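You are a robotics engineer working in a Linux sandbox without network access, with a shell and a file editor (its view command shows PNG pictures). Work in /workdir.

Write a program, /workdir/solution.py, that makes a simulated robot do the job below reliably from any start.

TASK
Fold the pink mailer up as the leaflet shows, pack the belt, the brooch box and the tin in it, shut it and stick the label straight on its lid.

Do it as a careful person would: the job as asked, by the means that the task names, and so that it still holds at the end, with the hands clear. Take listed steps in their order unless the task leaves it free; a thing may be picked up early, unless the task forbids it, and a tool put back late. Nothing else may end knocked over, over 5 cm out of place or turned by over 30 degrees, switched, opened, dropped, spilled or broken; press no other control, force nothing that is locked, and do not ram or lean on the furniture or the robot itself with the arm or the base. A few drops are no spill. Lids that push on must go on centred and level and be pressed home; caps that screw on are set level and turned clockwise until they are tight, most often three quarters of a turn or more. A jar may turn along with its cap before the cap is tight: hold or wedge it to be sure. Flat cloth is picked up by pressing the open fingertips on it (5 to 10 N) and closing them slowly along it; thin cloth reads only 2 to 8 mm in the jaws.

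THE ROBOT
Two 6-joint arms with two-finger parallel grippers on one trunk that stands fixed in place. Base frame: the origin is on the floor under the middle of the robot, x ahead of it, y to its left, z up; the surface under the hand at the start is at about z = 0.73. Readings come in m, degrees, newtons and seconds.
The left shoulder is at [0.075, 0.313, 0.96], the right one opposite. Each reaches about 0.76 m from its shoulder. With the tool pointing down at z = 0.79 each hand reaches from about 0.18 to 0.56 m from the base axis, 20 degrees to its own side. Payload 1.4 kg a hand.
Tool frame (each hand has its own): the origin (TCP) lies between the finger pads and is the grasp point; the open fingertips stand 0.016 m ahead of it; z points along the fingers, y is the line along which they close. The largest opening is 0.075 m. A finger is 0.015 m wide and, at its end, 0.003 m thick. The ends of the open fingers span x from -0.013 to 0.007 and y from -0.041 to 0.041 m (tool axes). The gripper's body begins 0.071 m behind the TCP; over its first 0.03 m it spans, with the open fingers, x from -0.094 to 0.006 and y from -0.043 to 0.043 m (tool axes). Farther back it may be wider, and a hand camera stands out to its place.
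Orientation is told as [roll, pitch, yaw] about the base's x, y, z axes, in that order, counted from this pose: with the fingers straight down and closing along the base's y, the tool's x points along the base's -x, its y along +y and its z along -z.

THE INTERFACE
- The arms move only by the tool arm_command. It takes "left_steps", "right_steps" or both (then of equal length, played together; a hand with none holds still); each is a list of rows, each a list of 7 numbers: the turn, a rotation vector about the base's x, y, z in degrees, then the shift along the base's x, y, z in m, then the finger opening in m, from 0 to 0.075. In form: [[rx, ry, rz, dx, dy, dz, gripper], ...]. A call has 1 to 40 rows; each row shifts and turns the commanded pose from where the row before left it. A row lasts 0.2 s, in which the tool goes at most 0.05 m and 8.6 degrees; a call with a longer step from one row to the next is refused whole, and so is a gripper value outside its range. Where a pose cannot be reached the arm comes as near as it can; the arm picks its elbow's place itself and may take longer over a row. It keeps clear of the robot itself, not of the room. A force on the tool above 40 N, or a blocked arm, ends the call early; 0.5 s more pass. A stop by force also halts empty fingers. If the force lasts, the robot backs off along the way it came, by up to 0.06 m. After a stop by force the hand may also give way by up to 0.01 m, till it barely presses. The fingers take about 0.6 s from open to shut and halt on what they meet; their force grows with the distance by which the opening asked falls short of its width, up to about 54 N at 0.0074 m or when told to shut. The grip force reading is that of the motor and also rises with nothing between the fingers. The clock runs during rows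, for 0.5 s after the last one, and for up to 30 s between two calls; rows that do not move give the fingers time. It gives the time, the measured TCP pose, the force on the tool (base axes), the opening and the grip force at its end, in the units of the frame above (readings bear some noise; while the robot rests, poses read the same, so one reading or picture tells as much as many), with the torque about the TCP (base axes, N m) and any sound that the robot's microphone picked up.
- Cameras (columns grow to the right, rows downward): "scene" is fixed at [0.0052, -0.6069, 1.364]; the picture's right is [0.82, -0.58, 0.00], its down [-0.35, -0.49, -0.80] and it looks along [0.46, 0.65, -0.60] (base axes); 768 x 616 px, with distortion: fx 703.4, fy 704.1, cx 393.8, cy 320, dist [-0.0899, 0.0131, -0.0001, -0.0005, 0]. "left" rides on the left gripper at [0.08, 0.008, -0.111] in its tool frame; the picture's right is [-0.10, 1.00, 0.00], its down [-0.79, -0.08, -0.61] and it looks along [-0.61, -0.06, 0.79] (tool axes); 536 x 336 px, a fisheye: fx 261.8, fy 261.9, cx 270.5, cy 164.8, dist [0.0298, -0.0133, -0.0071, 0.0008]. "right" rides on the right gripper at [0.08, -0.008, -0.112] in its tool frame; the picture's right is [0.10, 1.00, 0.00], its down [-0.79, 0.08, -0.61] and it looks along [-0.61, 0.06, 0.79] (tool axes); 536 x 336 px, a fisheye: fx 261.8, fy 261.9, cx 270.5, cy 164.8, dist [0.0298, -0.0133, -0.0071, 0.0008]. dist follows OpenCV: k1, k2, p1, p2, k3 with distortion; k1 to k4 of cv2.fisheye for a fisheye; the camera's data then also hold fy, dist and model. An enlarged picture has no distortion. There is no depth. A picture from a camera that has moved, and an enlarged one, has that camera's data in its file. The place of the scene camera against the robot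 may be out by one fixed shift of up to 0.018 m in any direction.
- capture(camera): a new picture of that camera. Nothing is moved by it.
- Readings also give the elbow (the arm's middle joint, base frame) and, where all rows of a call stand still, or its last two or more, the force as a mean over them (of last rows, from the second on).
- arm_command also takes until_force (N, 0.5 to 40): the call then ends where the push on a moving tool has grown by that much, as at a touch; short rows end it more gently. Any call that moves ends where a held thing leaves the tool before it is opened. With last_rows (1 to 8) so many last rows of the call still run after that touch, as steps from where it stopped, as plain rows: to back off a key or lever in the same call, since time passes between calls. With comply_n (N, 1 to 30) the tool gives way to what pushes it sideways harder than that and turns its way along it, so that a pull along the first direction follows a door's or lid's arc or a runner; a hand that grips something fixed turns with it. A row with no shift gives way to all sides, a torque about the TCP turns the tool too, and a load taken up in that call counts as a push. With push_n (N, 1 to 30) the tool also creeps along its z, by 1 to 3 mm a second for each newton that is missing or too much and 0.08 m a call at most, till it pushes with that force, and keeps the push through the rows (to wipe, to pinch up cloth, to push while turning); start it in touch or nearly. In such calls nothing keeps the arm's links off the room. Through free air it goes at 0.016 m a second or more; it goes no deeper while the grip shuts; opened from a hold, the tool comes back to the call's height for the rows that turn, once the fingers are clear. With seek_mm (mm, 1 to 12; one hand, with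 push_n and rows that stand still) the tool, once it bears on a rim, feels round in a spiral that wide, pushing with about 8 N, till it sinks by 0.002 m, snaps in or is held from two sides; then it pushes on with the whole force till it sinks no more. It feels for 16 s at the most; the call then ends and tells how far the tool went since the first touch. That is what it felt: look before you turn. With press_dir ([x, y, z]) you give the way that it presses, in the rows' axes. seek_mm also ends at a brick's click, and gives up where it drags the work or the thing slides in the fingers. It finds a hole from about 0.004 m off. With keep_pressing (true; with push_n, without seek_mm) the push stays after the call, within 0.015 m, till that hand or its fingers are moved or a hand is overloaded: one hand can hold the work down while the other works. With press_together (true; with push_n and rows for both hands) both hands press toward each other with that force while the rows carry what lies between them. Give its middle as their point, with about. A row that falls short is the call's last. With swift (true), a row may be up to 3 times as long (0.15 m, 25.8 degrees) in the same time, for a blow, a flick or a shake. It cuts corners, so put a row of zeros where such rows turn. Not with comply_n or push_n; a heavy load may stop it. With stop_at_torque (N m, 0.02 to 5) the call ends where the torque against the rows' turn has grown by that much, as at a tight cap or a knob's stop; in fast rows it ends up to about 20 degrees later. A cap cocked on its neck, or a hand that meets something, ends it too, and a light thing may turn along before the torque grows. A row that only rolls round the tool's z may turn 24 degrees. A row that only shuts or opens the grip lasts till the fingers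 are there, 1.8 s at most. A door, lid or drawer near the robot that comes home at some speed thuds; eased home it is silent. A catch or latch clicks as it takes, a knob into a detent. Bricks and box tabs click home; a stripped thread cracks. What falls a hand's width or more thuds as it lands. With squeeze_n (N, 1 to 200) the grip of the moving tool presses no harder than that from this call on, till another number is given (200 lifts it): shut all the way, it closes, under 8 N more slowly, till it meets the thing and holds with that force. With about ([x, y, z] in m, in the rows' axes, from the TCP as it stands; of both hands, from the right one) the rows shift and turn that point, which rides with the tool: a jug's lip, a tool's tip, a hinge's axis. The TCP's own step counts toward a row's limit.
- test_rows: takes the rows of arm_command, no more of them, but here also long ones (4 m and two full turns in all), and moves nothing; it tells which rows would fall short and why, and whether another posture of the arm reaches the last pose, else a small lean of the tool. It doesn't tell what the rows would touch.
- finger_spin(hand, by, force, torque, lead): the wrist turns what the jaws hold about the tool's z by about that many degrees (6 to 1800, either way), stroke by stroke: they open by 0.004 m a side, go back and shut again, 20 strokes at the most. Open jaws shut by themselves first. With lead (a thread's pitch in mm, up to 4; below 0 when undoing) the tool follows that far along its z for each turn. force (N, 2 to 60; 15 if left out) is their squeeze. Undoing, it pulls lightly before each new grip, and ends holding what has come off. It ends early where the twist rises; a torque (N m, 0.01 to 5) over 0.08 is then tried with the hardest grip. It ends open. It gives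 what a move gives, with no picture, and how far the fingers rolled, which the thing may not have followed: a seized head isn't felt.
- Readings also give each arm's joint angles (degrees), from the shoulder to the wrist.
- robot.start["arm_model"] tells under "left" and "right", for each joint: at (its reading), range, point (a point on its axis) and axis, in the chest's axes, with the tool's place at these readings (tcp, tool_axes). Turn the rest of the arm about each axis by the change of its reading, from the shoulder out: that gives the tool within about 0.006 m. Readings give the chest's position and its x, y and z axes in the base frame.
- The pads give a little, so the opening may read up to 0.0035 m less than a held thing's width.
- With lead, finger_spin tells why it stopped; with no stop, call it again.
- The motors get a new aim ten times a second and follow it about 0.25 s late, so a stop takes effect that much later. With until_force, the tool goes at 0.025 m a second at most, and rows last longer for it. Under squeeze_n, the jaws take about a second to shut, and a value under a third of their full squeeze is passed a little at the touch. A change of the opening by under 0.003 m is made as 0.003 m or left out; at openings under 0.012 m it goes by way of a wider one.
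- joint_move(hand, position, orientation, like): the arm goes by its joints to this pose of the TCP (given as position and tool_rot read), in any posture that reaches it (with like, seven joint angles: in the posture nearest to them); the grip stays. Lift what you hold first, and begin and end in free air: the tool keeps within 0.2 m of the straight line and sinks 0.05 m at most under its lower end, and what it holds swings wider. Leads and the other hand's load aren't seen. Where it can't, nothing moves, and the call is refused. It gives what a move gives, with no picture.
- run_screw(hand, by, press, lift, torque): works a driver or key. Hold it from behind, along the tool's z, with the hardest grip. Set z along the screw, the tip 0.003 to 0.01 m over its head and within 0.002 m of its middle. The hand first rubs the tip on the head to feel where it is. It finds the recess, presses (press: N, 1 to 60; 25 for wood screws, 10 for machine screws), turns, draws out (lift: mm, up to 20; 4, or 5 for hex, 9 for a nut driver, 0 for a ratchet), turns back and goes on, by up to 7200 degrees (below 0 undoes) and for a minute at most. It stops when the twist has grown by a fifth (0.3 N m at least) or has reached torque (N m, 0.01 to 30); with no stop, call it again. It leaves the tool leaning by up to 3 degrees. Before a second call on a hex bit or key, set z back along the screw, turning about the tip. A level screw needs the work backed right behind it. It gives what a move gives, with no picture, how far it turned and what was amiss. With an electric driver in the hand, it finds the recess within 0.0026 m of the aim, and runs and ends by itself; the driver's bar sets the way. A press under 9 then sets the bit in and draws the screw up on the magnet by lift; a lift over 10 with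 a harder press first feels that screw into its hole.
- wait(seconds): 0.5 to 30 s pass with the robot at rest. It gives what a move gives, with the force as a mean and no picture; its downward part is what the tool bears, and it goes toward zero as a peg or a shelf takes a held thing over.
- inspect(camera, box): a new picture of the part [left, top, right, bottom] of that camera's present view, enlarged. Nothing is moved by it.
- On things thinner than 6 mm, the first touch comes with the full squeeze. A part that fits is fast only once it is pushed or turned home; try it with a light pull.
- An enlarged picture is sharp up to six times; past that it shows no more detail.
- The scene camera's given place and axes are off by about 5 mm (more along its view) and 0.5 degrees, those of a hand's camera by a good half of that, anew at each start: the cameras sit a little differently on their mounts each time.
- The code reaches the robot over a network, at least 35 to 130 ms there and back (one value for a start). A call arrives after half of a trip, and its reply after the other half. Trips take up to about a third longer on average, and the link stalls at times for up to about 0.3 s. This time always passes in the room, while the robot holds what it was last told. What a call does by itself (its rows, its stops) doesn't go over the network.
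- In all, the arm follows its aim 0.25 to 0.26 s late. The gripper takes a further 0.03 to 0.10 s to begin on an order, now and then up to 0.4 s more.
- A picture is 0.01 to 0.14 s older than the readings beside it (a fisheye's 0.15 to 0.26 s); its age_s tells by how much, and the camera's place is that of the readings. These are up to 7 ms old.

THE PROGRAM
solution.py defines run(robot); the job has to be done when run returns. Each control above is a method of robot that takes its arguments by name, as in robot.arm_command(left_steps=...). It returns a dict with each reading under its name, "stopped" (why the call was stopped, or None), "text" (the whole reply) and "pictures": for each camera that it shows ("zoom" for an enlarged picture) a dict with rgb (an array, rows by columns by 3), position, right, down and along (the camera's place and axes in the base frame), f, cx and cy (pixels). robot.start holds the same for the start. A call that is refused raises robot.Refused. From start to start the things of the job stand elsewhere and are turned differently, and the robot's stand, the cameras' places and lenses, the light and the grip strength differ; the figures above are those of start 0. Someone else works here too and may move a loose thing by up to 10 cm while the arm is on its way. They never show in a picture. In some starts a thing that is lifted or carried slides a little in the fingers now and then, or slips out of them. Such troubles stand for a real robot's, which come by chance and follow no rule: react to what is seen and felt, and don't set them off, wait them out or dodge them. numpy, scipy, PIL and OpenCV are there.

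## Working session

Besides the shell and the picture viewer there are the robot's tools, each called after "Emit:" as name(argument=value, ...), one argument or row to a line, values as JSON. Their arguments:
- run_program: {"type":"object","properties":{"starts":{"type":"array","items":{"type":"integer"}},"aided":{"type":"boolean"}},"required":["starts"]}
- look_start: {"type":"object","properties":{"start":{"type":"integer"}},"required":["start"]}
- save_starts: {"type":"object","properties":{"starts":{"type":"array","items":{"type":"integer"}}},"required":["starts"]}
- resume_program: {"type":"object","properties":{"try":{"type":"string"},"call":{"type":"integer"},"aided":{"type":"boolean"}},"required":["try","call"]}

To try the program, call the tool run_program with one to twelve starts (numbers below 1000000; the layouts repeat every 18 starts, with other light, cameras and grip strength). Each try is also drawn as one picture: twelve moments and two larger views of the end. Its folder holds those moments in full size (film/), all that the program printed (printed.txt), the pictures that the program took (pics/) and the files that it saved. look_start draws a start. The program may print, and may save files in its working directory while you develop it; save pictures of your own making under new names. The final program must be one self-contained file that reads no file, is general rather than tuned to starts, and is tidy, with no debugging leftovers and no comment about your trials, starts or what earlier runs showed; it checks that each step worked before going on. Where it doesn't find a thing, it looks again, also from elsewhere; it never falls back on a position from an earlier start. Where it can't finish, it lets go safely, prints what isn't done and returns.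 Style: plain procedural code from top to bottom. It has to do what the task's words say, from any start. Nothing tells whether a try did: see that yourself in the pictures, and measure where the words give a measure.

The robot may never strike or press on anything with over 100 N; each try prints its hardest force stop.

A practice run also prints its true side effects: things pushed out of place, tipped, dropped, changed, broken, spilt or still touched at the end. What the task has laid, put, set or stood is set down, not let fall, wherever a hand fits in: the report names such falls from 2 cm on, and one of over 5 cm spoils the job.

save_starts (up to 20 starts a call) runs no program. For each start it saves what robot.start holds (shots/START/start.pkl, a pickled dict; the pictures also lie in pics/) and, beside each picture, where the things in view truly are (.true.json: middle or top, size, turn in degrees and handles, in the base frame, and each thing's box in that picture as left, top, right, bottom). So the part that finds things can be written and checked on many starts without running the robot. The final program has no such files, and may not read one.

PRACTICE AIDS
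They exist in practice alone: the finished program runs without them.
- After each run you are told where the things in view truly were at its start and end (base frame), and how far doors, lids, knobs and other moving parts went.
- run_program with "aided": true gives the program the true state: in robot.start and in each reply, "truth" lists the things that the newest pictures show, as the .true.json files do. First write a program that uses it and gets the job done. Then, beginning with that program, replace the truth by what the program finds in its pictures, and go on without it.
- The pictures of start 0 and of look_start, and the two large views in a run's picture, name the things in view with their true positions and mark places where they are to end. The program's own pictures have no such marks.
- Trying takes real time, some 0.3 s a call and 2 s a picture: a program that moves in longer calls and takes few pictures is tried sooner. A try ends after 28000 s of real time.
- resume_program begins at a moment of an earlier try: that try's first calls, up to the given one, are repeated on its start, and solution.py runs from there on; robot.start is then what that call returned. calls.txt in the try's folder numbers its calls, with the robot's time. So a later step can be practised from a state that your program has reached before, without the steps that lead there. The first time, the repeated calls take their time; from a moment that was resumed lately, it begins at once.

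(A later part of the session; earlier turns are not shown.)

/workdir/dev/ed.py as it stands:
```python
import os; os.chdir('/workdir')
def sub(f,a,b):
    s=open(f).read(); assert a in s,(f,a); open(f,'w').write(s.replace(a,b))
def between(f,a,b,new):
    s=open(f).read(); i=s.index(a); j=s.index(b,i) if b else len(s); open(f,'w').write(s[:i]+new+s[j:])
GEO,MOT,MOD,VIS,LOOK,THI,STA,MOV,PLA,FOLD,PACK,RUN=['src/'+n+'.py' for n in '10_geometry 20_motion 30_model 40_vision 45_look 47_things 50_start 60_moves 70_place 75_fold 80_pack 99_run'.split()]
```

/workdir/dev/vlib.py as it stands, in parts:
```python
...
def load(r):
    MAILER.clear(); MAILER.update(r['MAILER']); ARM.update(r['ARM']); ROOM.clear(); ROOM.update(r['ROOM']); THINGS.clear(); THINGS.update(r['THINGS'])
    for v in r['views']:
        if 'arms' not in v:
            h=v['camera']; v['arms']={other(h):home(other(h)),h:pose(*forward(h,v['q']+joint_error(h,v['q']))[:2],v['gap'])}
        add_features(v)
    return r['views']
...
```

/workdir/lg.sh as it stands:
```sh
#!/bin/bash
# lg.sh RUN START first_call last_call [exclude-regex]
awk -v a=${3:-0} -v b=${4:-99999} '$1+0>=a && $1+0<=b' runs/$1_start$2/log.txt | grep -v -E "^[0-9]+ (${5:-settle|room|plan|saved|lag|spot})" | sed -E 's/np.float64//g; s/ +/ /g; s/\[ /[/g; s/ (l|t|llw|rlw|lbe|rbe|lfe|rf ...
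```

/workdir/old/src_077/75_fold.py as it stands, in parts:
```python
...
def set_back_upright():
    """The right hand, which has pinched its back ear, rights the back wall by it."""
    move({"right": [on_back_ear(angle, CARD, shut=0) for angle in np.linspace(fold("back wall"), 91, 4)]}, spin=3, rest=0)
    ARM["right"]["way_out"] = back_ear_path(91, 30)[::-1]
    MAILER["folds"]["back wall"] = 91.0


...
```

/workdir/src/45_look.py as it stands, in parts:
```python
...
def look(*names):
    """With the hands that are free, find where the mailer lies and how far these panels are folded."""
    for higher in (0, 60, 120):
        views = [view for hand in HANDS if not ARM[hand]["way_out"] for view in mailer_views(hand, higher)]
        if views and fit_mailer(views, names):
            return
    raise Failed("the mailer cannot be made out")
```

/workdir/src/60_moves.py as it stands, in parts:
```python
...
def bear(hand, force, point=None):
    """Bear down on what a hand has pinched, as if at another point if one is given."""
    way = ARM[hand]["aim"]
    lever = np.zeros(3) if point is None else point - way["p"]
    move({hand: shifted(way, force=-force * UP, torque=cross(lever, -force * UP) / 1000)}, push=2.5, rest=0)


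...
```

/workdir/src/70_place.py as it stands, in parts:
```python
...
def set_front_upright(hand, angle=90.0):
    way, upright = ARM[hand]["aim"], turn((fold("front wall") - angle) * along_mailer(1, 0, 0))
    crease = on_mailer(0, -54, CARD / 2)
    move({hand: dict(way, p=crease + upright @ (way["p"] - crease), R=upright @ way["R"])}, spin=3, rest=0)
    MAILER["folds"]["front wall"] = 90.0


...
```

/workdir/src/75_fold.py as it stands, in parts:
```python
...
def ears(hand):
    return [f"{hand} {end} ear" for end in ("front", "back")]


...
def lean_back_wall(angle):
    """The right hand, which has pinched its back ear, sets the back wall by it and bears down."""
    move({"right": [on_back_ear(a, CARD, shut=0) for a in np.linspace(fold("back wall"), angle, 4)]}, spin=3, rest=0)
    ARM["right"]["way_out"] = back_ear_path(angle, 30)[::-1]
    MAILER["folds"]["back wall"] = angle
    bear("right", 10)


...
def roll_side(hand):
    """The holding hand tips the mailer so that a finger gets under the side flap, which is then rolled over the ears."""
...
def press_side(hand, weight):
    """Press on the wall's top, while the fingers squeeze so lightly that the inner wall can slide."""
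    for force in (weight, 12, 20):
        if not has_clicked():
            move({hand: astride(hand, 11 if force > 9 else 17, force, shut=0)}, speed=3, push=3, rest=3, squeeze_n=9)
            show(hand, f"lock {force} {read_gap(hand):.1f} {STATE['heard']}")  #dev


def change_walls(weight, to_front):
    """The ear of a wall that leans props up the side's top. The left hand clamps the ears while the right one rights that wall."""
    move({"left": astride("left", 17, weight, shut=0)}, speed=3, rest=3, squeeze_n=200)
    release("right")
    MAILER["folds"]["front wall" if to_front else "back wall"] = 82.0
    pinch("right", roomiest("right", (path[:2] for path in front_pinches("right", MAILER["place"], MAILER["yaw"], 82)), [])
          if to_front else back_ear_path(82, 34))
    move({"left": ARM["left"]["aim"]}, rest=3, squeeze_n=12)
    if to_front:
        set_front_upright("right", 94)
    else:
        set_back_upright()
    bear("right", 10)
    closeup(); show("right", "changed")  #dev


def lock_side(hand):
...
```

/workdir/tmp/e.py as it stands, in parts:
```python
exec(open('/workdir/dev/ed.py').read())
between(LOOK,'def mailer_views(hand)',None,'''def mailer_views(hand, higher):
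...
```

Emit:
resume_program(
  try="077_start30",
  call=743,
  aided=true,
)

```text
start 30: the program ran to its end; ended at 946 s after 84 calls; force stops 0; side effects: order box right back ear is still touched; order box left side is still touched; order box left inner is still touched; order box left roll is still touched; picture: runs/082_start30/film.png
truly, at the start (base frame, m): pink mailer middle [0.312, -0.157, 0.731], turned -88.0 degrees; belt middle [0.277, 0.217, 0.744], turned -90.0 degrees; pink mailer inside top [0.316, -0.157, 0.733], turned -88.0 degrees; brooch box middle [0.357, 0.217, 0.744], turned -86.0 degrees; tin middle [0.437, 0.218, 0.744], turned -90.0 degrees; label middle [0.313, -0.47, 0.805], turned -100.0 degrees; pink mailer left inner wall middle [0.304, 0.029, 0.731], turned to 0.0 degrees (shut 90.0, open 0.0); pink mailer left wall top middle [0.305, -0.004, 0.731], turned to 0.0 degrees (shut 90.0, open 0.0); pink mailer left outer wall middle [0.307, -0.038, 0.731], turned to -0.0 degrees (shut 90.0, open 0.0); pink mailer left back ear middle [0.39, -0.045, 0.731], turned to 0.0 degrees (shut 90.0, open 0.0); order tray middle [0.357, 0.217, 0.736], turned -90.0 degrees; pink mailer left front ear middle [0.224, -0.052, 0.731], turned to -0.0 degrees (shut 90.0, open 0.0); pink mailer left lid wing middle [0.475, -0.051, 0.731], turned to 0.0 degrees (shut 90.0, open 0.0); pink mailer front wall middle [0.228, -0.161, 0.731], turned to 0.0 degrees (shut 90.0, open 0.0); pink mailer back wall middle [0.396, -0.153, 0.731], turned to -0.0 degrees (shut 90.0, open 0.0); pink mailer right outer wall middle [0.317, -0.276, 0.731], turned to -0.0 degrees (shut 90.0, open 0.0)
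truly, at the end (base frame, m): pink mailer middle [0.385, -0.084, 0.731], turned -93.0 degrees; belt middle [0.277, 0.217, 0.744], turned -90.0 degrees; pink mailer inside top [0.389, -0.084, 0.733], turned -93.0 degrees; tin middle [0.437, 0.218, 0.744], turned -90.0 degrees; label middle [0.313, -0.47, 0.805], turned -100.0 degrees; pink mailer right back ear middle [0.411, -0.17, 0.76], turned to 90.6 degrees (shut 90.0, open 0.0); pink mailer left back ear middle [0.419, 0.0, 0.76], turned to 89.5 degrees (shut 90.0, open 0.0); pink mailer left outer wall middle [0.39, 0.005, 0.762], turned to 89.7 degrees (shut 90.0, open 0.0); pink mailer left inner wall middle [0.389, -0.002, 0.764], turned to 99.3 degrees (shut 90.0, open 0.0); pink mailer left wall top middle [0.389, 0.001, 0.793], turned to 81.1 degrees (shut 90.0, open 0.0); pink mailer left front ear middle [0.358, 0.003, 0.761], turned to 89.5 degrees (shut 90.0, open 0.0); pink mailer right front ear middle [0.35, -0.167, 0.761], turned to 90.1 degrees (shut 90.0, open 0.0); pink mailer right outer wall middle [0.379, -0.202, 0.732], turned to 0.8 degrees (shut 90.0, open 0.0); pink mailer right wall top middle [0.378, -0.236, 0.732], turned to 1.1 degrees (shut 90.0, open 0.0); pink mailer right lid wing middle [0.432, -0.185, 0.845], turned to 0.3 degrees (shut 90.0, open 0.0); pink mailer back wall middle [0.439, -0.086, 0.762], turned to 91.2 degrees (shut 90.0, open 0.0)
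truly, parts that move: pink mailer left inner wall turns from 90 (shut) to 0 (open) degrees: 0 at the start, 0 to 109.8 on the way, 99.3 at the end; pink mailer left wall top turns from 90 (shut) to 0 (open) degrees: 0 at the start, -0.1 to 98.1 on the way, 81.1 at the end; pink mailer left outer wall turns from 90 (shut) to 0 (open) degrees: -0 at the start, -0 to 90.3 on the way, 89.7 at the end; pink mailer left back ear turns from 90 (shut) to 0 (open) degrees: 0 at the start, 0 to 90.9 on the way, 89.5 at the end; pink mailer left front ear turns from 90 (shut) to 0 (open) degrees: -0 at the start, -0 to 90.7 on the way, 89.5 at the end; pink mailer left lid wing turns from 90 (shut) to 0 (open) degrees: 0 at the start, 0 to 0 on the way, 0 at the end; pink mailer front wall turns from 90 (shut) to 0 (open) degrees: 0 at the start, 0 to 84.5 on the way, 84.3 at the end; pink mailer back wall turns from 90 (shut) to 0 (open) degrees: -0 at the start, -0 to 91.2 on the way, 91.2 at the end
```

```bash
cd /workdir; for d in $(ls -d runs/082*); do echo $d; grep -E "LOOK|rolled|^[0-9]+ X |EXC|STOP" $d/log.txt | cut -c1-200; done
```

```text
runs/082_start30
781 LOOK 3 c=0.84 moved -2.9,3.0,-0.9 lfe:91 lbe:90 | err -2.4,0.6,-0.8 | M[381 -83 732] -92 t0 bw=86 fw=84 lbe=91 rbe=89 rfe=90 rlw=1
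799 rolled 27.7 l aim [-65.   32.   22.7] is [-58.7  40.8  37.2] M[385 -85 732] -93 t0 lbe=91 lfe=90 liw=51 low=90 lwt=96 rbe=90 rfe=90 row=1 rwt=1
812 X squeezed gap 8.6 g59 F[2. 1. 4.]  l aim [-84.5  32.   17. ] is [-80.9  30.1  16.1] M[385 -84 732] -93 t0 lbe=90 lfe=90 liw=110 low=90 lwt=70 rbe=91 rfe=90 row=1 rwt=1
815 X 4 6 gap 9.3 g7 F[-2. -1.  9.]  l aim [-84.5  32.   11. ] is [-81.4  30.3  15.5] M[385 -84 731] -93 t0 lbe=90 lfe=90 liw=105 low=90 lwt=75 rbe=91 rfe=90 row=1 rwt=1
818 X 4 12 gap 9.3 g7 F[ 0. -0. 15.] click, click l aim [-84.5  32.   11. ] is [-79.2  30.4  14.7] M[385 -84 731] -93 t0 lbe=90 lfe=90 liw=100 low=90 lwt=81 rbe=91 rfe=90 row=1 rwt=1
821 X 4 20 gap 9.3 g8 F[ 0. -1. 16.] click, click l aim [-84.5  32.   11. ] is [-79.4  29.8  14.1] M[385 -84 731] -93 t0 lbe=90 lfe=90 liw=100 low=90 lwt=81 rbe=91 rfe=90 row=1 rwt=1
824 X 2 20 gap 9.3 g6 F[-0. -1. 17.] click, click l aim [-84.5  32.   11. ] is [-79.6  29.9  14. ] M[385 -84 731] -93 t0 lbe=90 lfe=90 liw=100 low=90 lwt=81 rbe=91 rfe=90 row=1 rwt=1
827 X 2 26 gap 9.3 g6 F[ 0. -2. 17.] click, click l aim [-84.5  32.   11. ] is [-79.6  29.9  14. ] M[385 -84 731] -93 t0 lbe=90 lfe=90 liw=99 low=90 lwt=81 rbe=91 rfe=90 row=1 rwt=1
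```

```bash
cd /workdir; python3 - <<'E'
exec(open('/workdir/dev/ed.py').read())
sub(FOLD,"speed=3, push=3, rest=3, squeeze_n=9)","speed=3, push=3, rest=3, squeeze_n=4)")
sub(FOLD,'''        set_front_upright("right", 94)
    else:
        set_back_upright()
    bear("right", 10)
''','''        set_front_upright("right", 94)
        bear("right", 10)
    else:
        lean_back_wall(90.0)
''')
sub(FOLD,'''    set_back_upright()
    bear("right", 10)
    look(*ears("left"))
    roll_side("left")
''','''    # The side flap only passes the lid's wing if the back wall leans out a little.
    lean_back_wall(85.0)
    look(*ears("left"))
    roll_side("left")
    lean_back_wall(90.0)
''')
E
cat src/80_pack.py
```

```text
# ---------------------------------------------------------------- packing

# Each thing's width in the jaws, the hand's tilt, where it is set down and to which X it is then pushed.
GOODS = {"brooch box": dict(width=50, tilt=38, spot=(20, 24), push=42),
         "belt": dict(width=52, tilt=36, spot=(-21, 21), push=-38),
         "tin": dict(width=46, tilt=24, spot=(-1, -17), push=None)}
GRIP_HEIGHT = 6.0


def is_packed(name):
    """Inside, and clear of where the lid's flaps come down."""
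    x, y, _ = in_mailer(THINGS[name]["foot"])
    return abs(x) < 74 - GOODS[name]["width"] / 2 and GOODS[name]["width"] / 2 - 46 < y < 36


def grip_pose(foot, tilt, heading, gap):
    ahead = along_mailer(cos(heading), sin(heading), 0)
    return pose(foot + GRIP_HEIGHT * UP + tilt / 12 * ahead, slanted(tilt, heading), gap)


def grips(name, foot, tilts, yaw=None):
    """Ways down onto a thing: onto a box by two of its faces, onto the others from any side."""
    square = name == "brooch box" and yaw is not None
    headings = yaw - MAILER["yaw"] + np.arange(0, 360, 90) if square else np.arange(0, 360, 10)
    for tilt in tilts:
        for heading in sorted(headings, key=lambda a: abs(wrap(a - 90))):
            way = grip_pose(foot, tilt, heading, GOODS[name]["width"] + (12 if is_inside(foot) else 20))
            yield [shifted(way, 55 * UP), shifted(way, 20 * UP), way]


def halfway_place(name, tilt):
    """A free place on the table where a thing can be set down as it is held, and taken again as it has to be."""
    around = outline_points()
    places = plane_grid(STATE["table edge"] + np.arange(60, 400, 30), np.arange(60, 480, 30), MAILER["place"][2]).reshape(-1, 3)
    for foot in sorted(places, key=lambda place: np.linalg.norm(place[:2] - (430, 240))):
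        if min(box_gaps(foot, ROOM.values()), np.linalg.norm(around - foot, axis=1).min() - 30) > 55:
            cost, path = least_crowded("left", grips(name, foot, [tilt]))
            if cost < 40:
                return path[-1]
    raise Failed(f"there is no free place for the {name}")


def pick(name, path):
    """Go down onto a thing, making sure on the way that it is still there, and lift it."""
    hand = "left"
    enter(hand, path)
    settle(hand)
    was, across = THINGS[name], path[0]["R"][:, 1]
    view = take(hand)
    keep("thing", [view])  #dev
    if not spot(name, [view], was["foot"], 24) or np.linalg.norm(THINGS[name]["foot"] - was["foot"]) > 20:
        raise Failed(f"the {name} is not where it was")
    path = [shifted(way, (THINGS[name]["foot"] - was["foot"]) @ across * across) for way in path]
    ARM[hand]["way_out"] = path[::-1]
    move({hand: path[1]}, speed=12)
    settle(hand)
    move({hand: path[2]}, speed=4, rest=0)
    move({hand: shifted(path[2], gap=GOODS[name]["width"], shut=0)}, rest=5, squeeze_n=20)
    snap(hand); show(hand, f"grip {read_gap(hand):.1f}")  #dev
    if not -9 < read_gap(hand) - GOODS[name]["width"] < 3:
        raise Failed(f"the {name} was not gripped squarely")
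    move({hand: shifted(path[0], gap=read_gap(hand), shut=0)}, speed=10, rest=0)
    ARM[hand]["way_out"] = []
    return path[2]


def put(name, down):
    """Carry what the left hand holds to a pose, set it down and open the fingers."""
    hand, width = "left", read_gap("left")
    down = dict(down, gap=width, shut=0)
    travel(hand, shifted(down, along_mailer(0, -8, 85)), bulk=24)
    settle(hand)
    snap(hand); show(hand, f"over {read_gap(hand):.1f}")  #dev
    if read_gap(hand) < width - 12:
        raise Failed(f"the {name} slipped out of the fingers")
    free = pose(down["p"], down["R"], width + 7)
    ARM[hand]["way_out"] = [free, shifted(free, 55 * UP), shifted(free, along_mailer(0, -8, 85))]
    move({hand: [shifted(down, 55 * UP), shifted(down, 8 * UP)]}, speed=8, rest=0)
    move({hand: shifted(down, -1 * UP, force=-2 * UP)}, speed=2, push=1)
    snap(hand); show(hand, "down"); things()  #dev
    move({hand: [free, free, shifted(free, 24 * UP)]}, speed=6, rest=0, squeeze_n=200)
    THINGS[name] = dict(THINGS[name], foot=on_ground(down["p"]))


def push_aside(name, down, width):
    """The hand does not fit beside a side wall, so a thing is pushed there with the shut fingers."""
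    goods, hand = GOODS[name], "left"
    s = np.sign(goods["push"])
    behind = shifted(down, along_mailer(-s * (width / 2 + 11), 0, 1), gap=0.0)
    end = shifted(behind, along_mailer(goods["push"] - goods["spot"][0] + s * 8, 0, 0))
    back = shifted(end, along_mailer(-s * 6, 0, 0))
    move({hand: [shifted(down, 24 * UP, gap=0.0), shifted(behind, 23 * UP)]}, speed=10, rest=0)
    ARM[hand]["way_out"] = [back, shifted(back, along_mailer(0, -6, 75))]
    move({hand: [behind, end, end, back]}, speed=5, rest=0)


def pack(name):
    """A thing that cannot be taken at the tilt at which it goes into the mailer is first moved to a handier place."""
    goods, thing = GOODS[name], THINGS[name]
    STATE["at work on"] = ("tray", *GOODS)
    ROOM.pop(name, None)
    cost, path = least_crowded("left", grips(name, thing["foot"], goods["tilt"] + vec(0, 4, -4, 8, 12), thing["yaw"]))
    direct = cost < 450
    if not direct:
        path = roomiest("left", grips(name, thing["foot"], range(0, 53, 4), thing["yaw"]))
    note("room", "left", cost)  #dev
    tilt = np.degrees(np.arccos(-path[0]["R"][2, 2]))
    down = (grip_pose(on_mailer(*goods["spot"], CARD), np.clip(tilt, goods["tilt"], goods["tilt"] + 8), 90, 0) if direct
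            else halfway_place(name, tilt))
    taken, width = pick(name, path), read_gap("left")
    try:
        put(name, down)
    except Failed:
        if read_gap("left") > width - 12 and not ARM["left"]["way_out"]:
            put(name, taken)
        raise
    if direct and goods["push"]:
        push_aside(name, down, width)
    release("left")
    snap("left"); things()  #dev


# ---------------------------------------------------------------- the lid

def lid_work():
    """Paths by which the right hand takes the upright lid by its edge, over its flat wing and clear of the tuck flap."""
    across, up, _ = panel_axes("lid")

    def path(pitch, y, flip):
        way = pose(on_mailer(*on_panel("lid", 63, y)), tool(-cos(pitch) * across - sin(pitch) * up, flip * up), 36)
        return [shifted(way, -82 * way["R"][:, 2]), shifted(way, -40 * way["R"][:, 2]), way]

    return work("right", [path(pitch, y, flip) for pitch, y in ((22, 146), (30, 145), (38, 143), (46, 150)) for flip in (1, -1)],
                shapes=[folded({"tuck": angle}, ("lid", "right lid wing")) for angle in (fold("tuck"), 60, 120)])


def pinch_tuck(hand):
    """Take the folded tuck flap, and so keep the lid upright."""
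    s = SIDE[hand]
    across, along, face = panel_axes("tuck")

    def path(slant, flip):
        z = -s * sin(slant) * across - cos(slant) * along
        way = pose(on_mailer(*on_panel("tuck", s * 35, 240)), tool(z, flip * cross(z, face)), 30)
        return [shifted(way, -62 * way["R"][:, 2]), way]

    pinch(hand, roomiest(hand, (path(slant, flip) for slant in (45, 35, 55, 25, 65) for flip in (1, -1)),
                         [folded(without=("tuck",))]))
    bear(hand, 5, on_mailer(*on_panel("lid", s * 20, 218.5)))


def tuck_is_folded():
    return fold("tuck") > 52


def wing_is_folded(hand):
    return fold(hand + " lid wing") > 86.5


def fold_tuck_and_left_wing():
    """The tuck flap is left short of square, so that its spring will hold the lid shut."""
    pinch("right", best_path(lid_work()))
    bear("right", 10)
    look("lid", "tuck", "left lid wing")
    if not tuck_is_folded():
        fold_flap("left", "tuck", (-30, 218.5), 122, (6, 3), 45)
        look("lid", "tuck")
    if tuck_is_folded() and not wing_is_folded("left"):
        fold_flap("left", "left lid wing", (-77.5, 168), 165 if fold("left lid wing") < 70 else 170, (2.3, 1.2))


def fold_right_wing():
    pinch_tuck("left")
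    look("lid", "tuck", "right lid wing")
    fold_flap("right", "right lid wing", (77.5, 168), 165 if fold("right lid wing") < 70 else 170, (2.6, 1.2))


def shut_path(tuck, swing, flip, first_tilt):
    """One finger bends the tuck flap in, the other leads the lid down behind it and presses it home."""
    hinge = on_panel("lid", 0, 115)

    def ray(angle):
        return vec(0, -sin(angle), cos(angle))

    def way(behind, tilt, gap, force):
        R = tool(cos(swing) * ray(180 + tilt) - sin(swing) * X_AXIS, flip * X_AXIS)
        return pose(on_mailer(*(behind + gap / 2 * ray(90 + tilt))), R, gap, along_mailer(0, *force))

    def both(lid, tuck, tilt, force, wider=0.0, rise=0.0):
        corner = hinge + 103.5 * ray(lid)
        ahead = corner + 37 * ray(lid + tuck) + CARD / 2 * ray(lid + tuck - 90)
        line, back = ray(90 + tilt), ray(lid - 90)
        gap = wider + (CARD / 2 - (ahead - corner) @ back) / (-line @ back)
        return way(ahead - gap * line + rise * UP, tilt, gap, force)

    def one(lid, tilt, gap, force=3.5):
        return way(hinge + 72 * ray(lid) + CARD / 2 * ray(lid - 90), tilt, gap, (0, -force))

    return [both(0, tuck, first_tilt, (0, 0), 10, 35), both(0, tuck, first_tilt, (0, 0), 10, 6), both(0, tuck, first_tilt, (0, 0), 8),
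            both(0, 90, first_tilt, (0, -4), 6), both(0, 105, first_tilt, (0.3, -4.5), 5), both(2, 122, first_tilt, (0.3, -4.5)),
            *(both(lid, np.interp(lid, (0, 60), (122, 114)), np.interp(lid, (0, 60), (first_tilt, 30)),
                   (-np.interp(lid, (15, 40), (2, 0)), np.interp(lid, (15, 45), (-4.5, -2.5))))
              for lid in (10, 20, 30, 40, 50, 58, 64, 69)),
            one(71, 15, 44), one(74, 0, 48), one(82, 0, 52), one(90, 0, 52), one(90, 0, 52, 9)]


def lid_is_shut():
    return fold("lid") + fold("back wall") > 174


def shut_work(tuck):
    return work("right", [shut_path(tuck, swing, flip, tilt) for tilt in (-14, -6) for swing in (0, 15, 30) for flip in (1, -1)])


def closing_works():
    """What the hands have to do once the sides are locked."""
    puts = [grip_pose(on_mailer(*goods["spot"], CARD), goods["tilt"], 90, goods["width"]) for goods in GOODS.values()]
    return [lid_work(), work("left", [puts + [shifted(puts[0], 85 * UP)]]), shut_work(68), label_work()]


def shut_lid():
    path = best_path(shut_work(fold("tuck")))
    enter("right", path)
    move({"right": path[1]}, speed=8)
    settle("right")
    for first, last in ((2, 6), (6, 8), (8, 11), (11, 14), (14, 16), (16, 18), (18, 19)):
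        move({"right": path[first:last]}, speed=7, push=2)
        closeup(); show("right", f"lid {read_gap('right'):.1f}")  #dev
    release("right", [slack(path[-1]), slack(path[-1], 150)])
    MAILER["folds"].update({"lid": 90.0, "tuck": 90.0})


# ---------------------------------------------------------------- the label

LABEL_SPOT, LID_TOP = 23.0, 62.5
LABEL_FREE = 60.0       # how much of the label hangs from the fingertips
SHUT = dict.fromkeys(("lid", "tuck", "left lid wing", "right lid wing"), 90.0)


def label_is_on():
    x, y, z = in_mailer(THINGS["label"]["foot"])
    return abs(x - LABEL_SPOT) < 25 and abs(y) < 16 and abs(z - LID_TOP) < 8


def label_axes(yaw, pitch, swing, flip):
    """Tool axes with the jaws' plane sloping down along a label."""
    T = turn(yaw * UP) @ turn(-pitch * X_AXIS)
    z = T @ vec(-sin(swing), cos(swing), 0)
    return axes(z, flip * cross(z, T[:, 2]))


def label_pick(swing, flip):
    """(cost, path) onto the label's free end; the flatter the fingers lie, the less they bend it."""
    label = THINGS["label"]
    T, choices = turn(label["yaw"] * UP), []
    for pitch in (32, 40, 48, 56):
        way = pose(label["foot"] + T @ vec(0, 38 - LABEL_FREE, 3), label_axes(label["yaw"], pitch, swing, flip), 26 + (pitch - 32) / 2)
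        path = [shifted(way, T @ vec(0, -35, -4)), shifted(way, -4 * UP), way, shifted(way, 62 * UP, gap=0.0)]
        choices.append((least_crowded("right", [path], [folded(SHUT)], [])[0] + 0.6 * (pitch - 32) ** 2 + 0.04 * swing ** 2, path))
    return min(choices, key=lambda choice: choice[0])


def label_work():
    """Paths that take the label, bring its far end and then all of it down on the lid, and back out from under it."""
    paths, costs = [], []
    furnish()
    STATE["at work on"] = ("feeder",)
    ROOM.pop("label", None)
    takings = {(swing, flip): label_pick(swing, flip) for swing in (0, 15, -15, 30, -30, 45, -45) for flip in (1, -1)}
    STATE["at work on"] = ()
    furnish()
    for (swing, flip), (cost, taking) in takings.items():
        for pitch in (32, 40, 48, 56) if np.isfinite(cost) else ():
            R = label_axes(MAILER["yaw"], pitch, swing, flip)
            path = [pose(on_mailer(LABEL_SPOT - 1, 36 - (LABEL_FREE - 1) * cos(a), LID_TOP + (LABEL_FREE - 1) * sin(a)), R) for a in np.linspace(pitch + 4, 8, 5)]
            paths.append(path + [shifted(path[-1], along_mailer(0, -30, 3), gap=10.0, taking=taking)])
            costs.append(cost + 0.4 * (pitch - 32) ** 2)
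    if not paths:
        raise Failed("the label is out of reach")
    return work("right", paths, shapes=[folded(SHUT)], tolls=np.array(costs))


def stick_label():
    look_for("label", "right", [THINGS["feeder"]["foot"]] * 2)
    THINGS["feeder"] = THINGS["label"]
    job = label_work()
    place, yaw, _ = find_place([[job]], toll=400)
    if not is_here(place, yaw):
        return drag(place, yaw, (62, 45), LID_TOP)
    *lay, out = best_path(job)
    ready, under, grip, lifted = out["taking"]
    STATE["at work on"] = ("feeder", "label")
    enter("right", [ready, under, grip])
    settle("right")
    snap("right")  #dev
    move({"right": [under, grip]}, speed=5)
    settle("right")
    move({"right": shifted(grip, gap=0.0)}, rest=4, squeeze_n=200)
    snap("right"); lab("shut")  #dev
    ARM["right"]["way_out"] = []
    move({"right": lifted}, speed=3)
    snap("right"); lab("lifted")  #dev
    left_behind = locate("label", [take("right")], THINGS["label"]["foot"], 7)
    note("left behind", *left_behind.values())  #dev
    if left_behind["clearness"] > 0.7:
        raise Failed("the label stayed on its feeder")
    del ROOM["label"]
    travel("right", shifted(lay[0], 25 * UP), bulk=10)
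    settle("right")
    snap("right"); closeup(130); lab("over")  #dev
    move({"right": lay}, speed=3)
    free = shifted(lay[-1], 3 * UP, gap=10.0)
    away = [shifted(out, along_mailer(*step)) for step in ((0, -8, 30), (70, -8, 55), (140, 0, 80))]
    hold("left", [(LABEL_SPOT, 22, LID_TOP)], [free, out, *away], [], 6, (24, 0))
    move({"right": free}, rest=3)
    move({"right": out}, speed=2, rest=0)
    move({"right": away}, rest=0)
    go_home("right")
    first = ARM["left"]["aim"]
    for y in (8, -6, -20, -32, 33):
        way, last = shifted(first, along_mailer(0, y - 22, 0)), ARM["left"]["aim"]
        move({"left": [slack(last), slack(last, 7), slack(way, 7)]}, speed=6, rest=0)
        ARM["left"]["way_out"] = [slack(way), slack(way, 8), slack(way, 25)]
        land("left", way)
    release("left")
    closeup(130); lab("end")  #dev
    look_for("label", "left", [on_mailer(LABEL_SPOT, 0, LID_TOP)] * 2)
```

```bash
cd /workdir; W=190 ./lg.sh 077 38 1169 2000 'settle|saved|^[0-9]+ lag' | head -50; echo; W=190 ./lg.sh 077 32 1008 1500 'settle|saved|^[0-9]+ lag' | awk '/do_left_flaps/{exit} 1' | head -40
```

```text
1169 LOOK 6 c=0.92 moved -3.4,3.6,-1.3 row:89 | err -2.1,2.3,0.5 !liw:90/98 !lwt:90/81 | M[381 3 731] -75 t0 lbe=90 lfe=90 liw=98 low=90 lwt=81 rwt=88
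1169 ===== 7 do_packing t=1399 real=1446
1172 spot brooch box 1 [234.4 424.8 736.3] 38.9 0.5 off [-7.5 -0.9] 1
1172 room left 127.0
1172 room left inf
1177 spot brooch box 1 [235.4 424.2 736.3] 38.6 0.6 off [-6.6 -1.5] 0
1192 grip 49.3 l aim [-445. -38.3 12. ] is [-444.2 -41.9 9.8] M[381 3 731] -75 t0 lbe=90 lfe=90 liw=98 low=90 lwt=81 rwt=88
1203 over 49.3 l aim [-216.5 95.9 91. ] is [-217.3 95.9 90.7] M[381 3 731] -75 t0 bw=90 lbe=90 lfe=90 liw=98 low=90 lwt=81
1208 down l aim [-216.5 103.9 5. ] is [-220. 100.1 2.7] M[381 3 731] -75 t0 bw=90 lbe=90 lfe=90 liw=98 low=90 lwt=81
1208 brooch box[-215. 104. 8.] -74 t1 belt[-519. -58. 14.] -145 t0 tin[-369. -4. 14.] -145 t0
1213 brooch box[-215. 104. 8.] -74 t0 belt[-519. -58. 14.] -145 t0 tin[-369. -4. 14.] -145 t0
1216 spot brooch box 1 [426.2 241.3 730.3] 105.9 0.4 off [-4. 2.3] 1
1216 room left 0.0
1225 spot brooch box 1 [420. 240.9 730.3] 16.5 0.2 off [-10.3 2. ] 1
1225 TROUBLE the brooch box is not where it was
1230 spot brooch box 1 [427.5 243.5 730.3] 105.5 0.2 off [-2.7 4.6] 0
1230 room left 0.0
1235 spot brooch box 1 [404. 234.6 730.3] 106.0 0.3 off [-26.3 -4.3] 1
1235 TROUBLE the brooch box is not where it was
1240 spot brooch box 1 [428.2 243. 730.3] 105.4 0.2 off [-2.1 4.1] 0
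1240 room left 0.0
1251 spot brooch box 1 [420.1 242.1 730.3] 15.8 0.2 off [-10.1 3.2] 1
1251 TROUBLE the brooch box is not where it was
1256 spot brooch box 1 [427.4 243.3 730.3] 105.8 0.2 off [-2.8 4.4] 1
1256 room left 0.0
1267 spot brooch box 1 [422. 239.8 730.3] 16.2 0.2 off [-8.3 0.8] 1
1267 TROUBLE the brooch box is not where it was
1272 spot brooch box 1 [427.2 243.3 730.3] 105.7 0.3 off [-3. 4.4] 1
1272 room left 0.0
1281 spot brooch box 1 [418. 241.8 730.3] 16.4 0.2 off [-12.3 2.9] 1
1290 grip 49.3 l aim [-221.6 105. 6. ] is [-225.2 105. 3.5] M[381 3 731] -75 t0 bw=90 lbe=90 lfe=90 liw=98 low=90 lwt=81
1303 over 49.3 l aim [20. 19.2 94. ] is [20.5 18.3 93.9] M[381 3 731] -75 t0 bw=90 fw=89 lwt=81 rbe=90 riw=91 row=90 rwt=88
1308 down l aim [20. 27.2 8. ] is [16.1 24.6 7.5] M[382 3 732] -75 t0 bw=90 fw=89 lbe=90 liw=98 low=90 l=-2 rbe=90 riw=91 row=90 rwt=88
1308 brooch box[20. 18. 11.] -75 t1 belt[-519. -58. 14.] -145 t0 tin[-369. -4. 14.] -145 t0
1317 brooch box[43. 27. 11.] -68 t0 belt[-519. -58. 14.] -145 t0 tin[-369. -4. 14.] -145 t0
1321 LOOK 1 c=0.72 moved 5.3,5.0,-1.0 | err -1.8,0.4,-0.5 !liw:90/98 !lwt:90/81 | M[389 0 731] -75 t0 bw=90 fw=89 lfe=90 liw=98 lwt=81 rfe=90 riw=91 rwt=88
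1321 spot brooch box 1 [422.3 -29.1 733.3] 110.3 0.1 off [1. 1.8] -1
1325 LOOK 1 c=0.42 moved -1.7,7.7,2.1 | err -3.4,8.2,1.6 !liw:90/98 !lwt:90/81 | M[389 0 731] -75 t0 bw=90 fw=89 lfe=90 liw=98 low=90 lwt=81 rfe=90 rwt=88
1325 spot brooch box 1 [424.2 -29.3 733.3] 110.1 0.2 off [2.9 1.6] -1
1330 spot belt 1 [187.5 490.1 736.3] 0.0 0.4 off [-9.4 -1.3] -34
1330 room left inf
1330 TROUBLE there is no room for the left hand to work
1333 spot belt 1 [188.9 489.8 736.3] 0.0 0.4 off [-8.1 -1.6] -34
1333 room left inf
1333 TROUBLE there is no room for the left hand to work
1336 spot belt 1 [188.7 489.8 736.3] 0.0 0.4 off [-8.3 -1.6] -34
1336 room left inf
1336 TROUBLE there is no room for the left hand to work
1339 spot belt 1 [188.4 489.8 736.3] 0.0 0.4 off [-8.5 -1.6] -34
1339 room left inf

1008 LOOK 6 c=0.95 moved -0.4,5.6,-0.5 row:90 | err -0.9,3.7,-0.5 !lwt:90/81 | M[363 -27 731] -89 t0 lwt=81 rbe=90 rfe=90 riw=92 row=90 rwt=87
1008 ===== 7 do_packing t=1235 real=1233
1011 spot brooch box 1 [375.2 320.5 736.3] 2.4 0.5 off [-1. 3.2] -1
1011 room left 3.1
1020 spot brooch box 1 [372.7 320.5 736.3] 1.9 0.5 off [-3.5 3.2] -1
1029 grip 43.6 l aim [-350.4 14.2 12. ] is [-349.1 10.9 9.2] M[363 -27 731] -89 t0 lbe=90 lfe=90 liw=98 low=90 lwt=81 rwt=87
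1040 over 43.6 l aim [20. 19.2 94. ] is [19.7 19.4 94.4] M[363 -27 731] -89 t0 bw=89 fw=91 rbe=90 rfe=90 riw=92 row=90 rwt=87
1045 down l aim [20. 27.2 8. ] is [18.2 25.2 8.7] M[367 -28 732] -89 t0 bw=89 fw=91 lbe=90 liw=98 l=-2 rbe=90 rfe=90 riw=92 row=90 rwt=87
1045 brooch box[18. 26. 11.] 1 t1 belt[-266. 11. 14.] 0 t0 tin[-426. 14. 14.] 0 t0
1054 brooch box[41. 30. 11.] 6 t0 belt[-266. 11. 14.] 0 t0 tin[-426. 14. 14.] 0 t0
1058 LOOK 1 c=0.76 moved 7.2,6.7,-0.3 | err 1.2,1.5,0.2 !liw:90/98 !lwt:90/81 | M[372 -32 731] -90 t0 bw=89 fw=91 liw=98 lwt=81 rfe=90 riw=92 row=90 rwt=87
1058 spot brooch box 1 [390.4 -72.7 733.3] 4.4 0.3 off [-0.3 -1.7] -1
1061 spot belt 1 [375.6 236.9 736.3] 0.0 0.6 off [0.8 0.6] 1
1061 room left 2.9
1072 spot belt 1 [372. 239.2 736.3] 0.0 0.5 off [-2.8 3. ] 1
1081 grip 51.3 l aim [-276.1 7.2 12. ] is [-275.1 3.4 9.6] M[372 -32 731] -90 t0 bw=89 fw=91 lbe=90 lfe=90 liw=98 low=90 lwt=81
1094 over 51.3 l aim [-21. 16. 94.] is [-22.2 15.3 94.8] M[372 -32 731] -90 t0 bw=89 fw=91 lbe=90 lfe=90 liw=98 low=90 lwt=81
1099 down l aim [-21. 24. 8.] is [-25.2 21.4 8.8] M[373 -32 731] -90 t0 bw=89 fw=91 lbe=90 lfe=90 liw=98 low=90 lwt=81 l=-3 rbe=90 riw=92
1099 brooch box[34. 24. 11.] 6 t0 belt[-24. 21. 12.] 0 t2 tin[-433. 5. 14.] 0 t0
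1108 brooch box[35. 29. 11.] 6 t0 belt[-32. 25. 11.] -2 t0 tin[-433. 5. 14.] 0 t0
1112 LOOK 1 c=0.57 moved 0.2,7.7,-0.1 | err 0.4,3.2,0.1 !liw:90/98 !lwt:90/81 | M[378 -33 731] -90 t0 fw=91 lfe=90 liw=98 low=90 lwt=81 rwt=87
1112 spot belt 1 [393.8 -6.6 733.3] 0.0 0.3 off [1. -1.6] 3
1115 spot tin 1 [380.7 405.6 730.3] 0.0 0.4 off [2.2 9.4] 1
1115 room left 0.0
1122 spot tin 1 [378.9 399.6 730.3] 0.0 0.4 off [0.4 3.4] 1
1133 grip 44.9 l aim [-436.7 0.6 6. ] is [-434. 0.5 5.5] M[378 -33 731] -90 t0 lbe=90 lfe=90 low=90 rfe=90 riw=92 row=90 rwt=87
1146 over 44.9 l aim [-1. -23. 94.] is [-1.2 -24.6 92.8] M[378 -33 731] -90 t0 bw=89 fw=91 lfe=90 liw=98 low=90 lwt=81 rfe=90 riw=92 rwt=87
1151 down l aim [-1. -15. 8.] is [-3.9 -20.1 5.7] M[378 -33 731] -90 t0 bw=89 fw=91 lbe=90 lfe=90 liw=98 low=90 lwt=81 rfe=90 riw=92 row=90
1151 brooch box[35. 22. 11.] 6 t0 belt[-32. 17. 11.] -2 t0 tin[-4. -25. 11.] -1 t0
1156 brooch box[36. 22. 11.] 6 t0 belt[-32. 18. 11.] -2 t0 tin[-2. -25. 11.] -1 t0
1160 LOOK 1 c=0.80 moved 2.2,-1.0,-0.3 | err 1.6,2.2,-0.2 !liw:90/98 !lwt:90/81 | M[378 -34 731] -90 t0 bw=89 fw=91 lfe=90 liw=98 low=90 lwt=81 rfe=90 riw=92 rwt=87
1160 spot tin 1 [349.9 -35.6 733.3] 0.0 0.7 off [-0.4 -1.3] 2
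1160 room left 178.9
1173 spot tin 1 [351. -32. 733.3] 0.0 0.2 off [0.7 2.4] 2
1173 TROUBLE the tin is not where it was
1179 LOOK 1 c=0.86 moved -2.1,-0.1,1.0 | err -0.5,2.1,0.9 !liw:90/98 !lwt:90/81 | M[378 -34 731] -90 t0 fw=91 lfe=90 liw=98 low=90 lwt=81 rfe=90 riw=92 row=90 rwt=87
1179 spot tin 1 [352.3 -34.3 733.3] 0.0 0.7 off [1.9 0. ] 2
1204 LOOK 6 c=0.97 moved -0.6,-1.3,-0.7 l:-2 | err -1.1,0.8,0.2 | M[378 -34 731] -90 t0 rbe=90 rfe=90 riw=92 row=90 rwt=87
```

```bash
cd /workdir; cat > dev/moved.py <<'E'
# moved.py RUN START name : calls at which a thing's true place changed
import pickle,sys,numpy as np
f=open(f'/workdir/runs/{sys.argv[1]}_start{sys.argv[2]}/replies.pkl','rb'); last=None
while True:
    try: n,k,kw,r=pickle.load(f)
    except EOFError: break
    for t in r.get('truth',[]):
        if t['name']==sys.argv[3]:
            c=1000*np.array(t['centre'])
            if last is None or np.linalg.norm(c-last[1])>3: print(last and last[0],'->',n,c.round(),t['yaw'],t.get('size') if last is None else '')
            last=(n,c)
E
python3 dev/moved.py 077 32 'order tray'; python3 dev/moved.py 077 32 'tin' | head -5; cat src/47_things.py; cat dev/explain.py
```

```text
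None -> 5 [393. 213. 736.] 3.0 [0.11, 0.26, 0.012]
343 -> 436 [377. 319. 736.] 0.0 
None -> 0 [389. 293. 744.] 3.0 [0.046, 0.046, 0.016]
369 -> 370 [376. 397. 744.] 0.0 
1131 -> 1132 [377. 397. 743.] -1.0 
1134 -> 1135 [376. 398. 798.] -1.0 
1136 -> 1137 [351. -33. 825.] -1.0 


# ---------------------------------------------------------------- finding the other things
# A thing is found where its colour stands out most along its outline. Colours are logarithms, which the light only shifts.

def prism(corners, step, height, colour, yaws=(0,), lean=0.0):
    """Points round the foot of a thing and their outward normals; with a lean, round a sheet that leans back."""
    x, y, dx, dy = edge_samples([corners], step).T
    T = turn(lean * X_AXIS)
    return dict(points=np.c_[x, y, 0 * x] @ T.T, normals=np.c_[dy, -dx, 0 * x] @ T.T, height=height, colour=colour,
                yaws=np.array(yaws, float), step=step)


def oblong(width, length, front=None):
    front = -length / 2 if front is None else front
    return [(-width / 2, front), (width / 2, front), (width / 2, front + length), (-width / 2, front + length), (-width / 2, front)]


def whiteness(r, g, b):
    return 1.5 * np.minimum(g, b)


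SHAPES = {"belt": prism(circle(0, 0, 26, 0, 360, 25), 6, 16, lambda r, g, b: 1.3 * (r - g - (r + g + b) / 6)),
          "tin": prism(circle(0, 0, 23, 0, 360, 25), 6, 16, lambda r, g, b: g - np.maximum(r, b)),
          "brooch box": prism(oblong(50, 44), 6, 16, lambda r, g, b: b - g, range(0, 180, 15)),
          "tray": prism(oblong(110, 260), 14, 12, lambda r, g, b: r - b, range(0, 180, 6)),
          "label": prism(oblong(56, 76), 7, 0, whiteness, range(-140, -39, 10)),
          "leaflet": prism(oblong(420, 297, 0), 20, 0, whiteness, range(-115, -64, 5), 62)}
ON_PINK = {"belt": lambda r, g, b: r + g - 2 * b, "label": lambda r, g, b: 1.2 * (3 * g - 2 * r)}
THINGS = {}
FEEDER_TOP = 75.5


def standing_out(views, images, shape, spots, width):
    """How well a thing shows at each of some spots (x, y, z, yaw), from 0 to 1, within a width of its outline."""
    c, s = cos(spots[:, None, 3:]), sin(spots[:, None, 3:])
    points, normals = (c * v * (1, 1, 0) + s * cross(UP, v) + v * UP for v in (shape["points"], shape["normals"]))
    points = points + spots[:, None, :3]
    total = weight = 0
    for view, image in zip(views, images):
        rim = points + shape["height"] * UP * (dot(view["eye"] - points, normals) < 0)
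        inner, outer = project(view, rim - width * normals), project(view, rim + width * normals)
        seen = (1 - sample(view["behind arms"], inner)) * (1 - sample(view["behind arms"], outer))
        total = total + (np.tanh((sample(image, inner) - sample(image, outer)) / 0.6) * seen).sum(1)
        weight = weight + seen.sum(1)
    return total / np.maximum(weight, 0.7 * len(shape["points"]) * len(views) ** 0.5)


def locate(name, views, middle, reach):
    """The foot, yaw and clearness of a thing, at the best of the places within reach of a middle."""
    shape = SHAPES[name]
    colour = ON_PINK[name] if name in ON_PINK and is_inside(middle) else shape["colour"]
    images = [colour(*view["tones"].transpose(2, 0, 1)[:3]) for view in views]
    step = shape["step"]
    xs, ys = (m + np.arange(-r, r + 1, step) for m, r in zip(middle, np.broadcast_to(reach, 2)))
    spots = np.stack(np.meshgrid(xs, ys, middle[2:], shape["yaws"]), -1).reshape(-1, 4)
    scores = np.concatenate([standing_out(views, images, shape, part, 0.8 * step)
                             for part in np.array_split(spots, len(spots) // 2000 + 1)])
    spots = spots[np.argsort(-scores)[:12]]
    spin = np.ptp(shape["yaws"][:2]) / step
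    moves = np.stack(np.meshgrid((-1, 0, 1), (-1, 0, 1), 0, (-spin, 0, spin)), -1).reshape(-1, 4)
    for size in step * 0.72 ** np.arange(2, 11):
        spots = np.unique((spots[:, None] + size * moves).reshape(-1, 4), axis=0)
        scores = standing_out(views, images, shape, spots, max(1.5 * size, 0.25 * step))
        spots = spots[np.argsort(-scores)[:3]]
    return dict(foot=spots[0, :3], yaw=spots[0, 3], clearness=scores.max())


def furnish():
    """Boxes round the things that the hands and the mailer are to keep clear of."""
    def box(name, middle, half, lean=0.0):
        R = turn(THINGS[name]["yaw"] * UP) @ turn(lean * X_AXIS)
        return THINGS[name]["foot"] + R @ vec(*middle), R, vec(*half)

    ROOM.clear()
    ROOM.update(tray=box("tray", (0, 0, 6), (55, 130, 6)), leaflet=box("leaflet", (0, 148, -5), (210, 149, 5), 62),
                feeder=box("feeder", (0, 45, -38), (60, 59, 38)))
    if THINGS["label"]["foot"][2] > MAILER["place"][2] + FEEDER_TOP - 5:
        ROOM["label"] = box("label", (0, 0, 0), (28, 38, 1))
    ROOM.update({name: box(name, (0, 0, 8), (23, 23, 8)) for name in GOODS if not is_inside(THINGS[name]["foot"])})


def is_inside(point):
    return (np.abs(in_mailer(point)[:2]) < (82, 54)).all()


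def on_ground(point):
    """The point under this one on the tray's floor, on the mailer's base or on the table."""
    in_tray = (np.abs((point - THINGS["tray"]["foot"]) @ turn(THINGS["tray"]["yaw"] * UP))[:2] < (55, 130)).all()
    return vec(*point[:2], MAILER["place"][2] + (6 if in_tray else CARD * is_inside(point)))


def spot(name, views, middle, reach):
    """Note where a thing is, if it shows clearly within reach of a middle."""
    found = locate(name, views, middle, reach) if views else dict(clearness=0)
    least = 0.55 if name == "label" else 0.2
    if name in GOODS and found["clearness"] > least:
        found = locate(name, views, on_ground(found["foot"]), 6)
    note("spot", name, len(views), *found.values(), off_truth(name, found))  #dev
    if found["clearness"] > least:
        THINGS[name] = found
    return found["clearness"] > least


def view_over(hand, point, height=250):
    out = unit((point - SHOULDER[hand]) * (1, 1, 0))
    view = view_from(hand, [point + (height + up) * UP - back * out for back in (50, 110, 170, 0, 230, 290) for up in (0, 50, -40)], point)
    keep("thing", [view] if view else [])  #dev
    return [view] if view else []


def survey():
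    """Find the tray and its things on the left, the label on the right, and the leaflet behind the blank."""
    edge, table = STATE["table edge"], MAILER["place"][2]
    searches = (("left", 300, {"tray": 0, **dict.fromkeys(GOODS, 6)}), ("right", -330, {"label": FEEDER_TOP}))
    ahead = []
    for hand, y, heights in searches:
        views, missing = [], list(heights)
        for dx, dy in ((0, 0), (130, -70), (-90, 90), (130, 120), (-90, -110)):
            views += view_over(hand, vec(edge + 200 + dx, y + dy * np.sign(y), table), 400)
            if len(views) > 1:
                missing = [name for name in missing if not spot(name, views, vec(edge + 260, y, table + heights[name]), (260, 230))]
            if not missing:
                break
        if missing:
            raise Failed(f"the {missing[0]} was not found")
        ahead += [view_from(hand, [vec(edge + x, 0.5 * y, 1100) for x in (110, 70, 150, 30)], vec(edge + 470, -60, table + 80))]
        go_home(hand)
    if not spot("leaflet", [view for view in ahead if view], vec(edge + 460, -60, table), (100, 300)):
        raise Failed("the leaflet was not found")
    THINGS["feeder"] = THINGS["label"]
    furnish()


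def look_for(name, hand, places):
    """Find a thing anew, at the first of some places near which it shows."""
    for place in places:
        views = view_over(hand, place)
        if views and is_inside(place):
            fit_mailer(views, ())
            place = on_mailer(0, 0, in_mailer(place)[2])
        if spot(name, views, place, 60 if is_inside(place) else 150):
            furnish()
            return
    raise Failed(f"the {name} is not to be seen")
def describe(w):
    z=w['R'][:,2]@turn(MAILER['yaw']*UP); x=w['R'][:,0]@turn(MAILER['yaw']*UP)
    return f"p{in_mailer(w['p']).round()} tilt{np.degrees(np.arccos(-z[2])):.0f} head{np.degrees(np.arctan2(z[1],z[0])):.0f} cam{np.degrees(np.arctan2(x[1],x[0])):.0f} gap{w['gap']:.0f}"
def terms(hand,w,shapes,beside=None):
    o=as_commanded(hand,w); b=arm_balls(hand,w); beside=[ARM[other(hand)]['aim']] if beside is None else beside
    c=np.max([CARD_ROOM-card_gaps(b,f) for f in shapes],0) if shapes else np.zeros(1)
    return f"ik{min(inverse(hand,w['p'],w['R'])[1],inverse(hand,o['p'],o['R'])[1]):.0f} room{room_gaps(hand,w,[]).min():.0f} +hands{room_gaps(hand,w,beside).min():.0f} cardshort{c.max():.0f}@{GRIPPER[min(c.argmax(),len(GRIPPER)-1),:3].round()}"
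import os
V=os.environ.get('V')
_plan=plan
def plan(hand,knots,beside=None):
    ways=_plan(hand,knots,beside)
    for i,(k,w) in enumerate(zip(knots,ways)):
        if V or i in(0,len(ways)-1): print('   ',i,describe(w),terms(hand,w,k['shapes'],beside))
    return ways
_press_on=press_on
def press_on(hand,way,force):
    print('    press',describe(way),terms(hand,way,[folded()])); _press_on(hand,way,force)
_roomiest=roomiest
def roomiest(hand,paths,shapes=None,beside=None):
    paths=list(paths); sh=[folded()] if shapes is None else shapes
    try: p=_roomiest(hand,paths,shapes,beside); show=[p]
    except Failed: p=None; show=paths[:6]
    for q in show:
        w=max(q,key=lambda w:crowding(hand,w,sh,beside)); print('    worst',describe(w),terms(hand,w,sh,beside))
    if p is None: raise Failed("no room")
    return p
_knot_costs=knot_costs
def knot_costs(hand,k,beside=None):
    r=_knot_costs(hand,k,beside)
    if not len(r[0]):
        st=np.flatnonzero(k['only']); print('   no stance at',k['point'],'of',len(st))
        for i in st[::max(1,len(st)//5)][:6]:
            w=knot_pose(k,i); print('      ',describe(w),terms(hand,w,k['shapes'],beside))
    return r
_travel=travel
def travel(hand,goal,**k):
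    try: _travel(hand,goal,**k)
    except Failed:
        for w in(ARM[hand]['aim'],goal): print('   travel',describe(w),terms(hand,w,[folded()]),clearance(hand,w),inverse(hand,w['p'],w['R'])[0])
        raise
```

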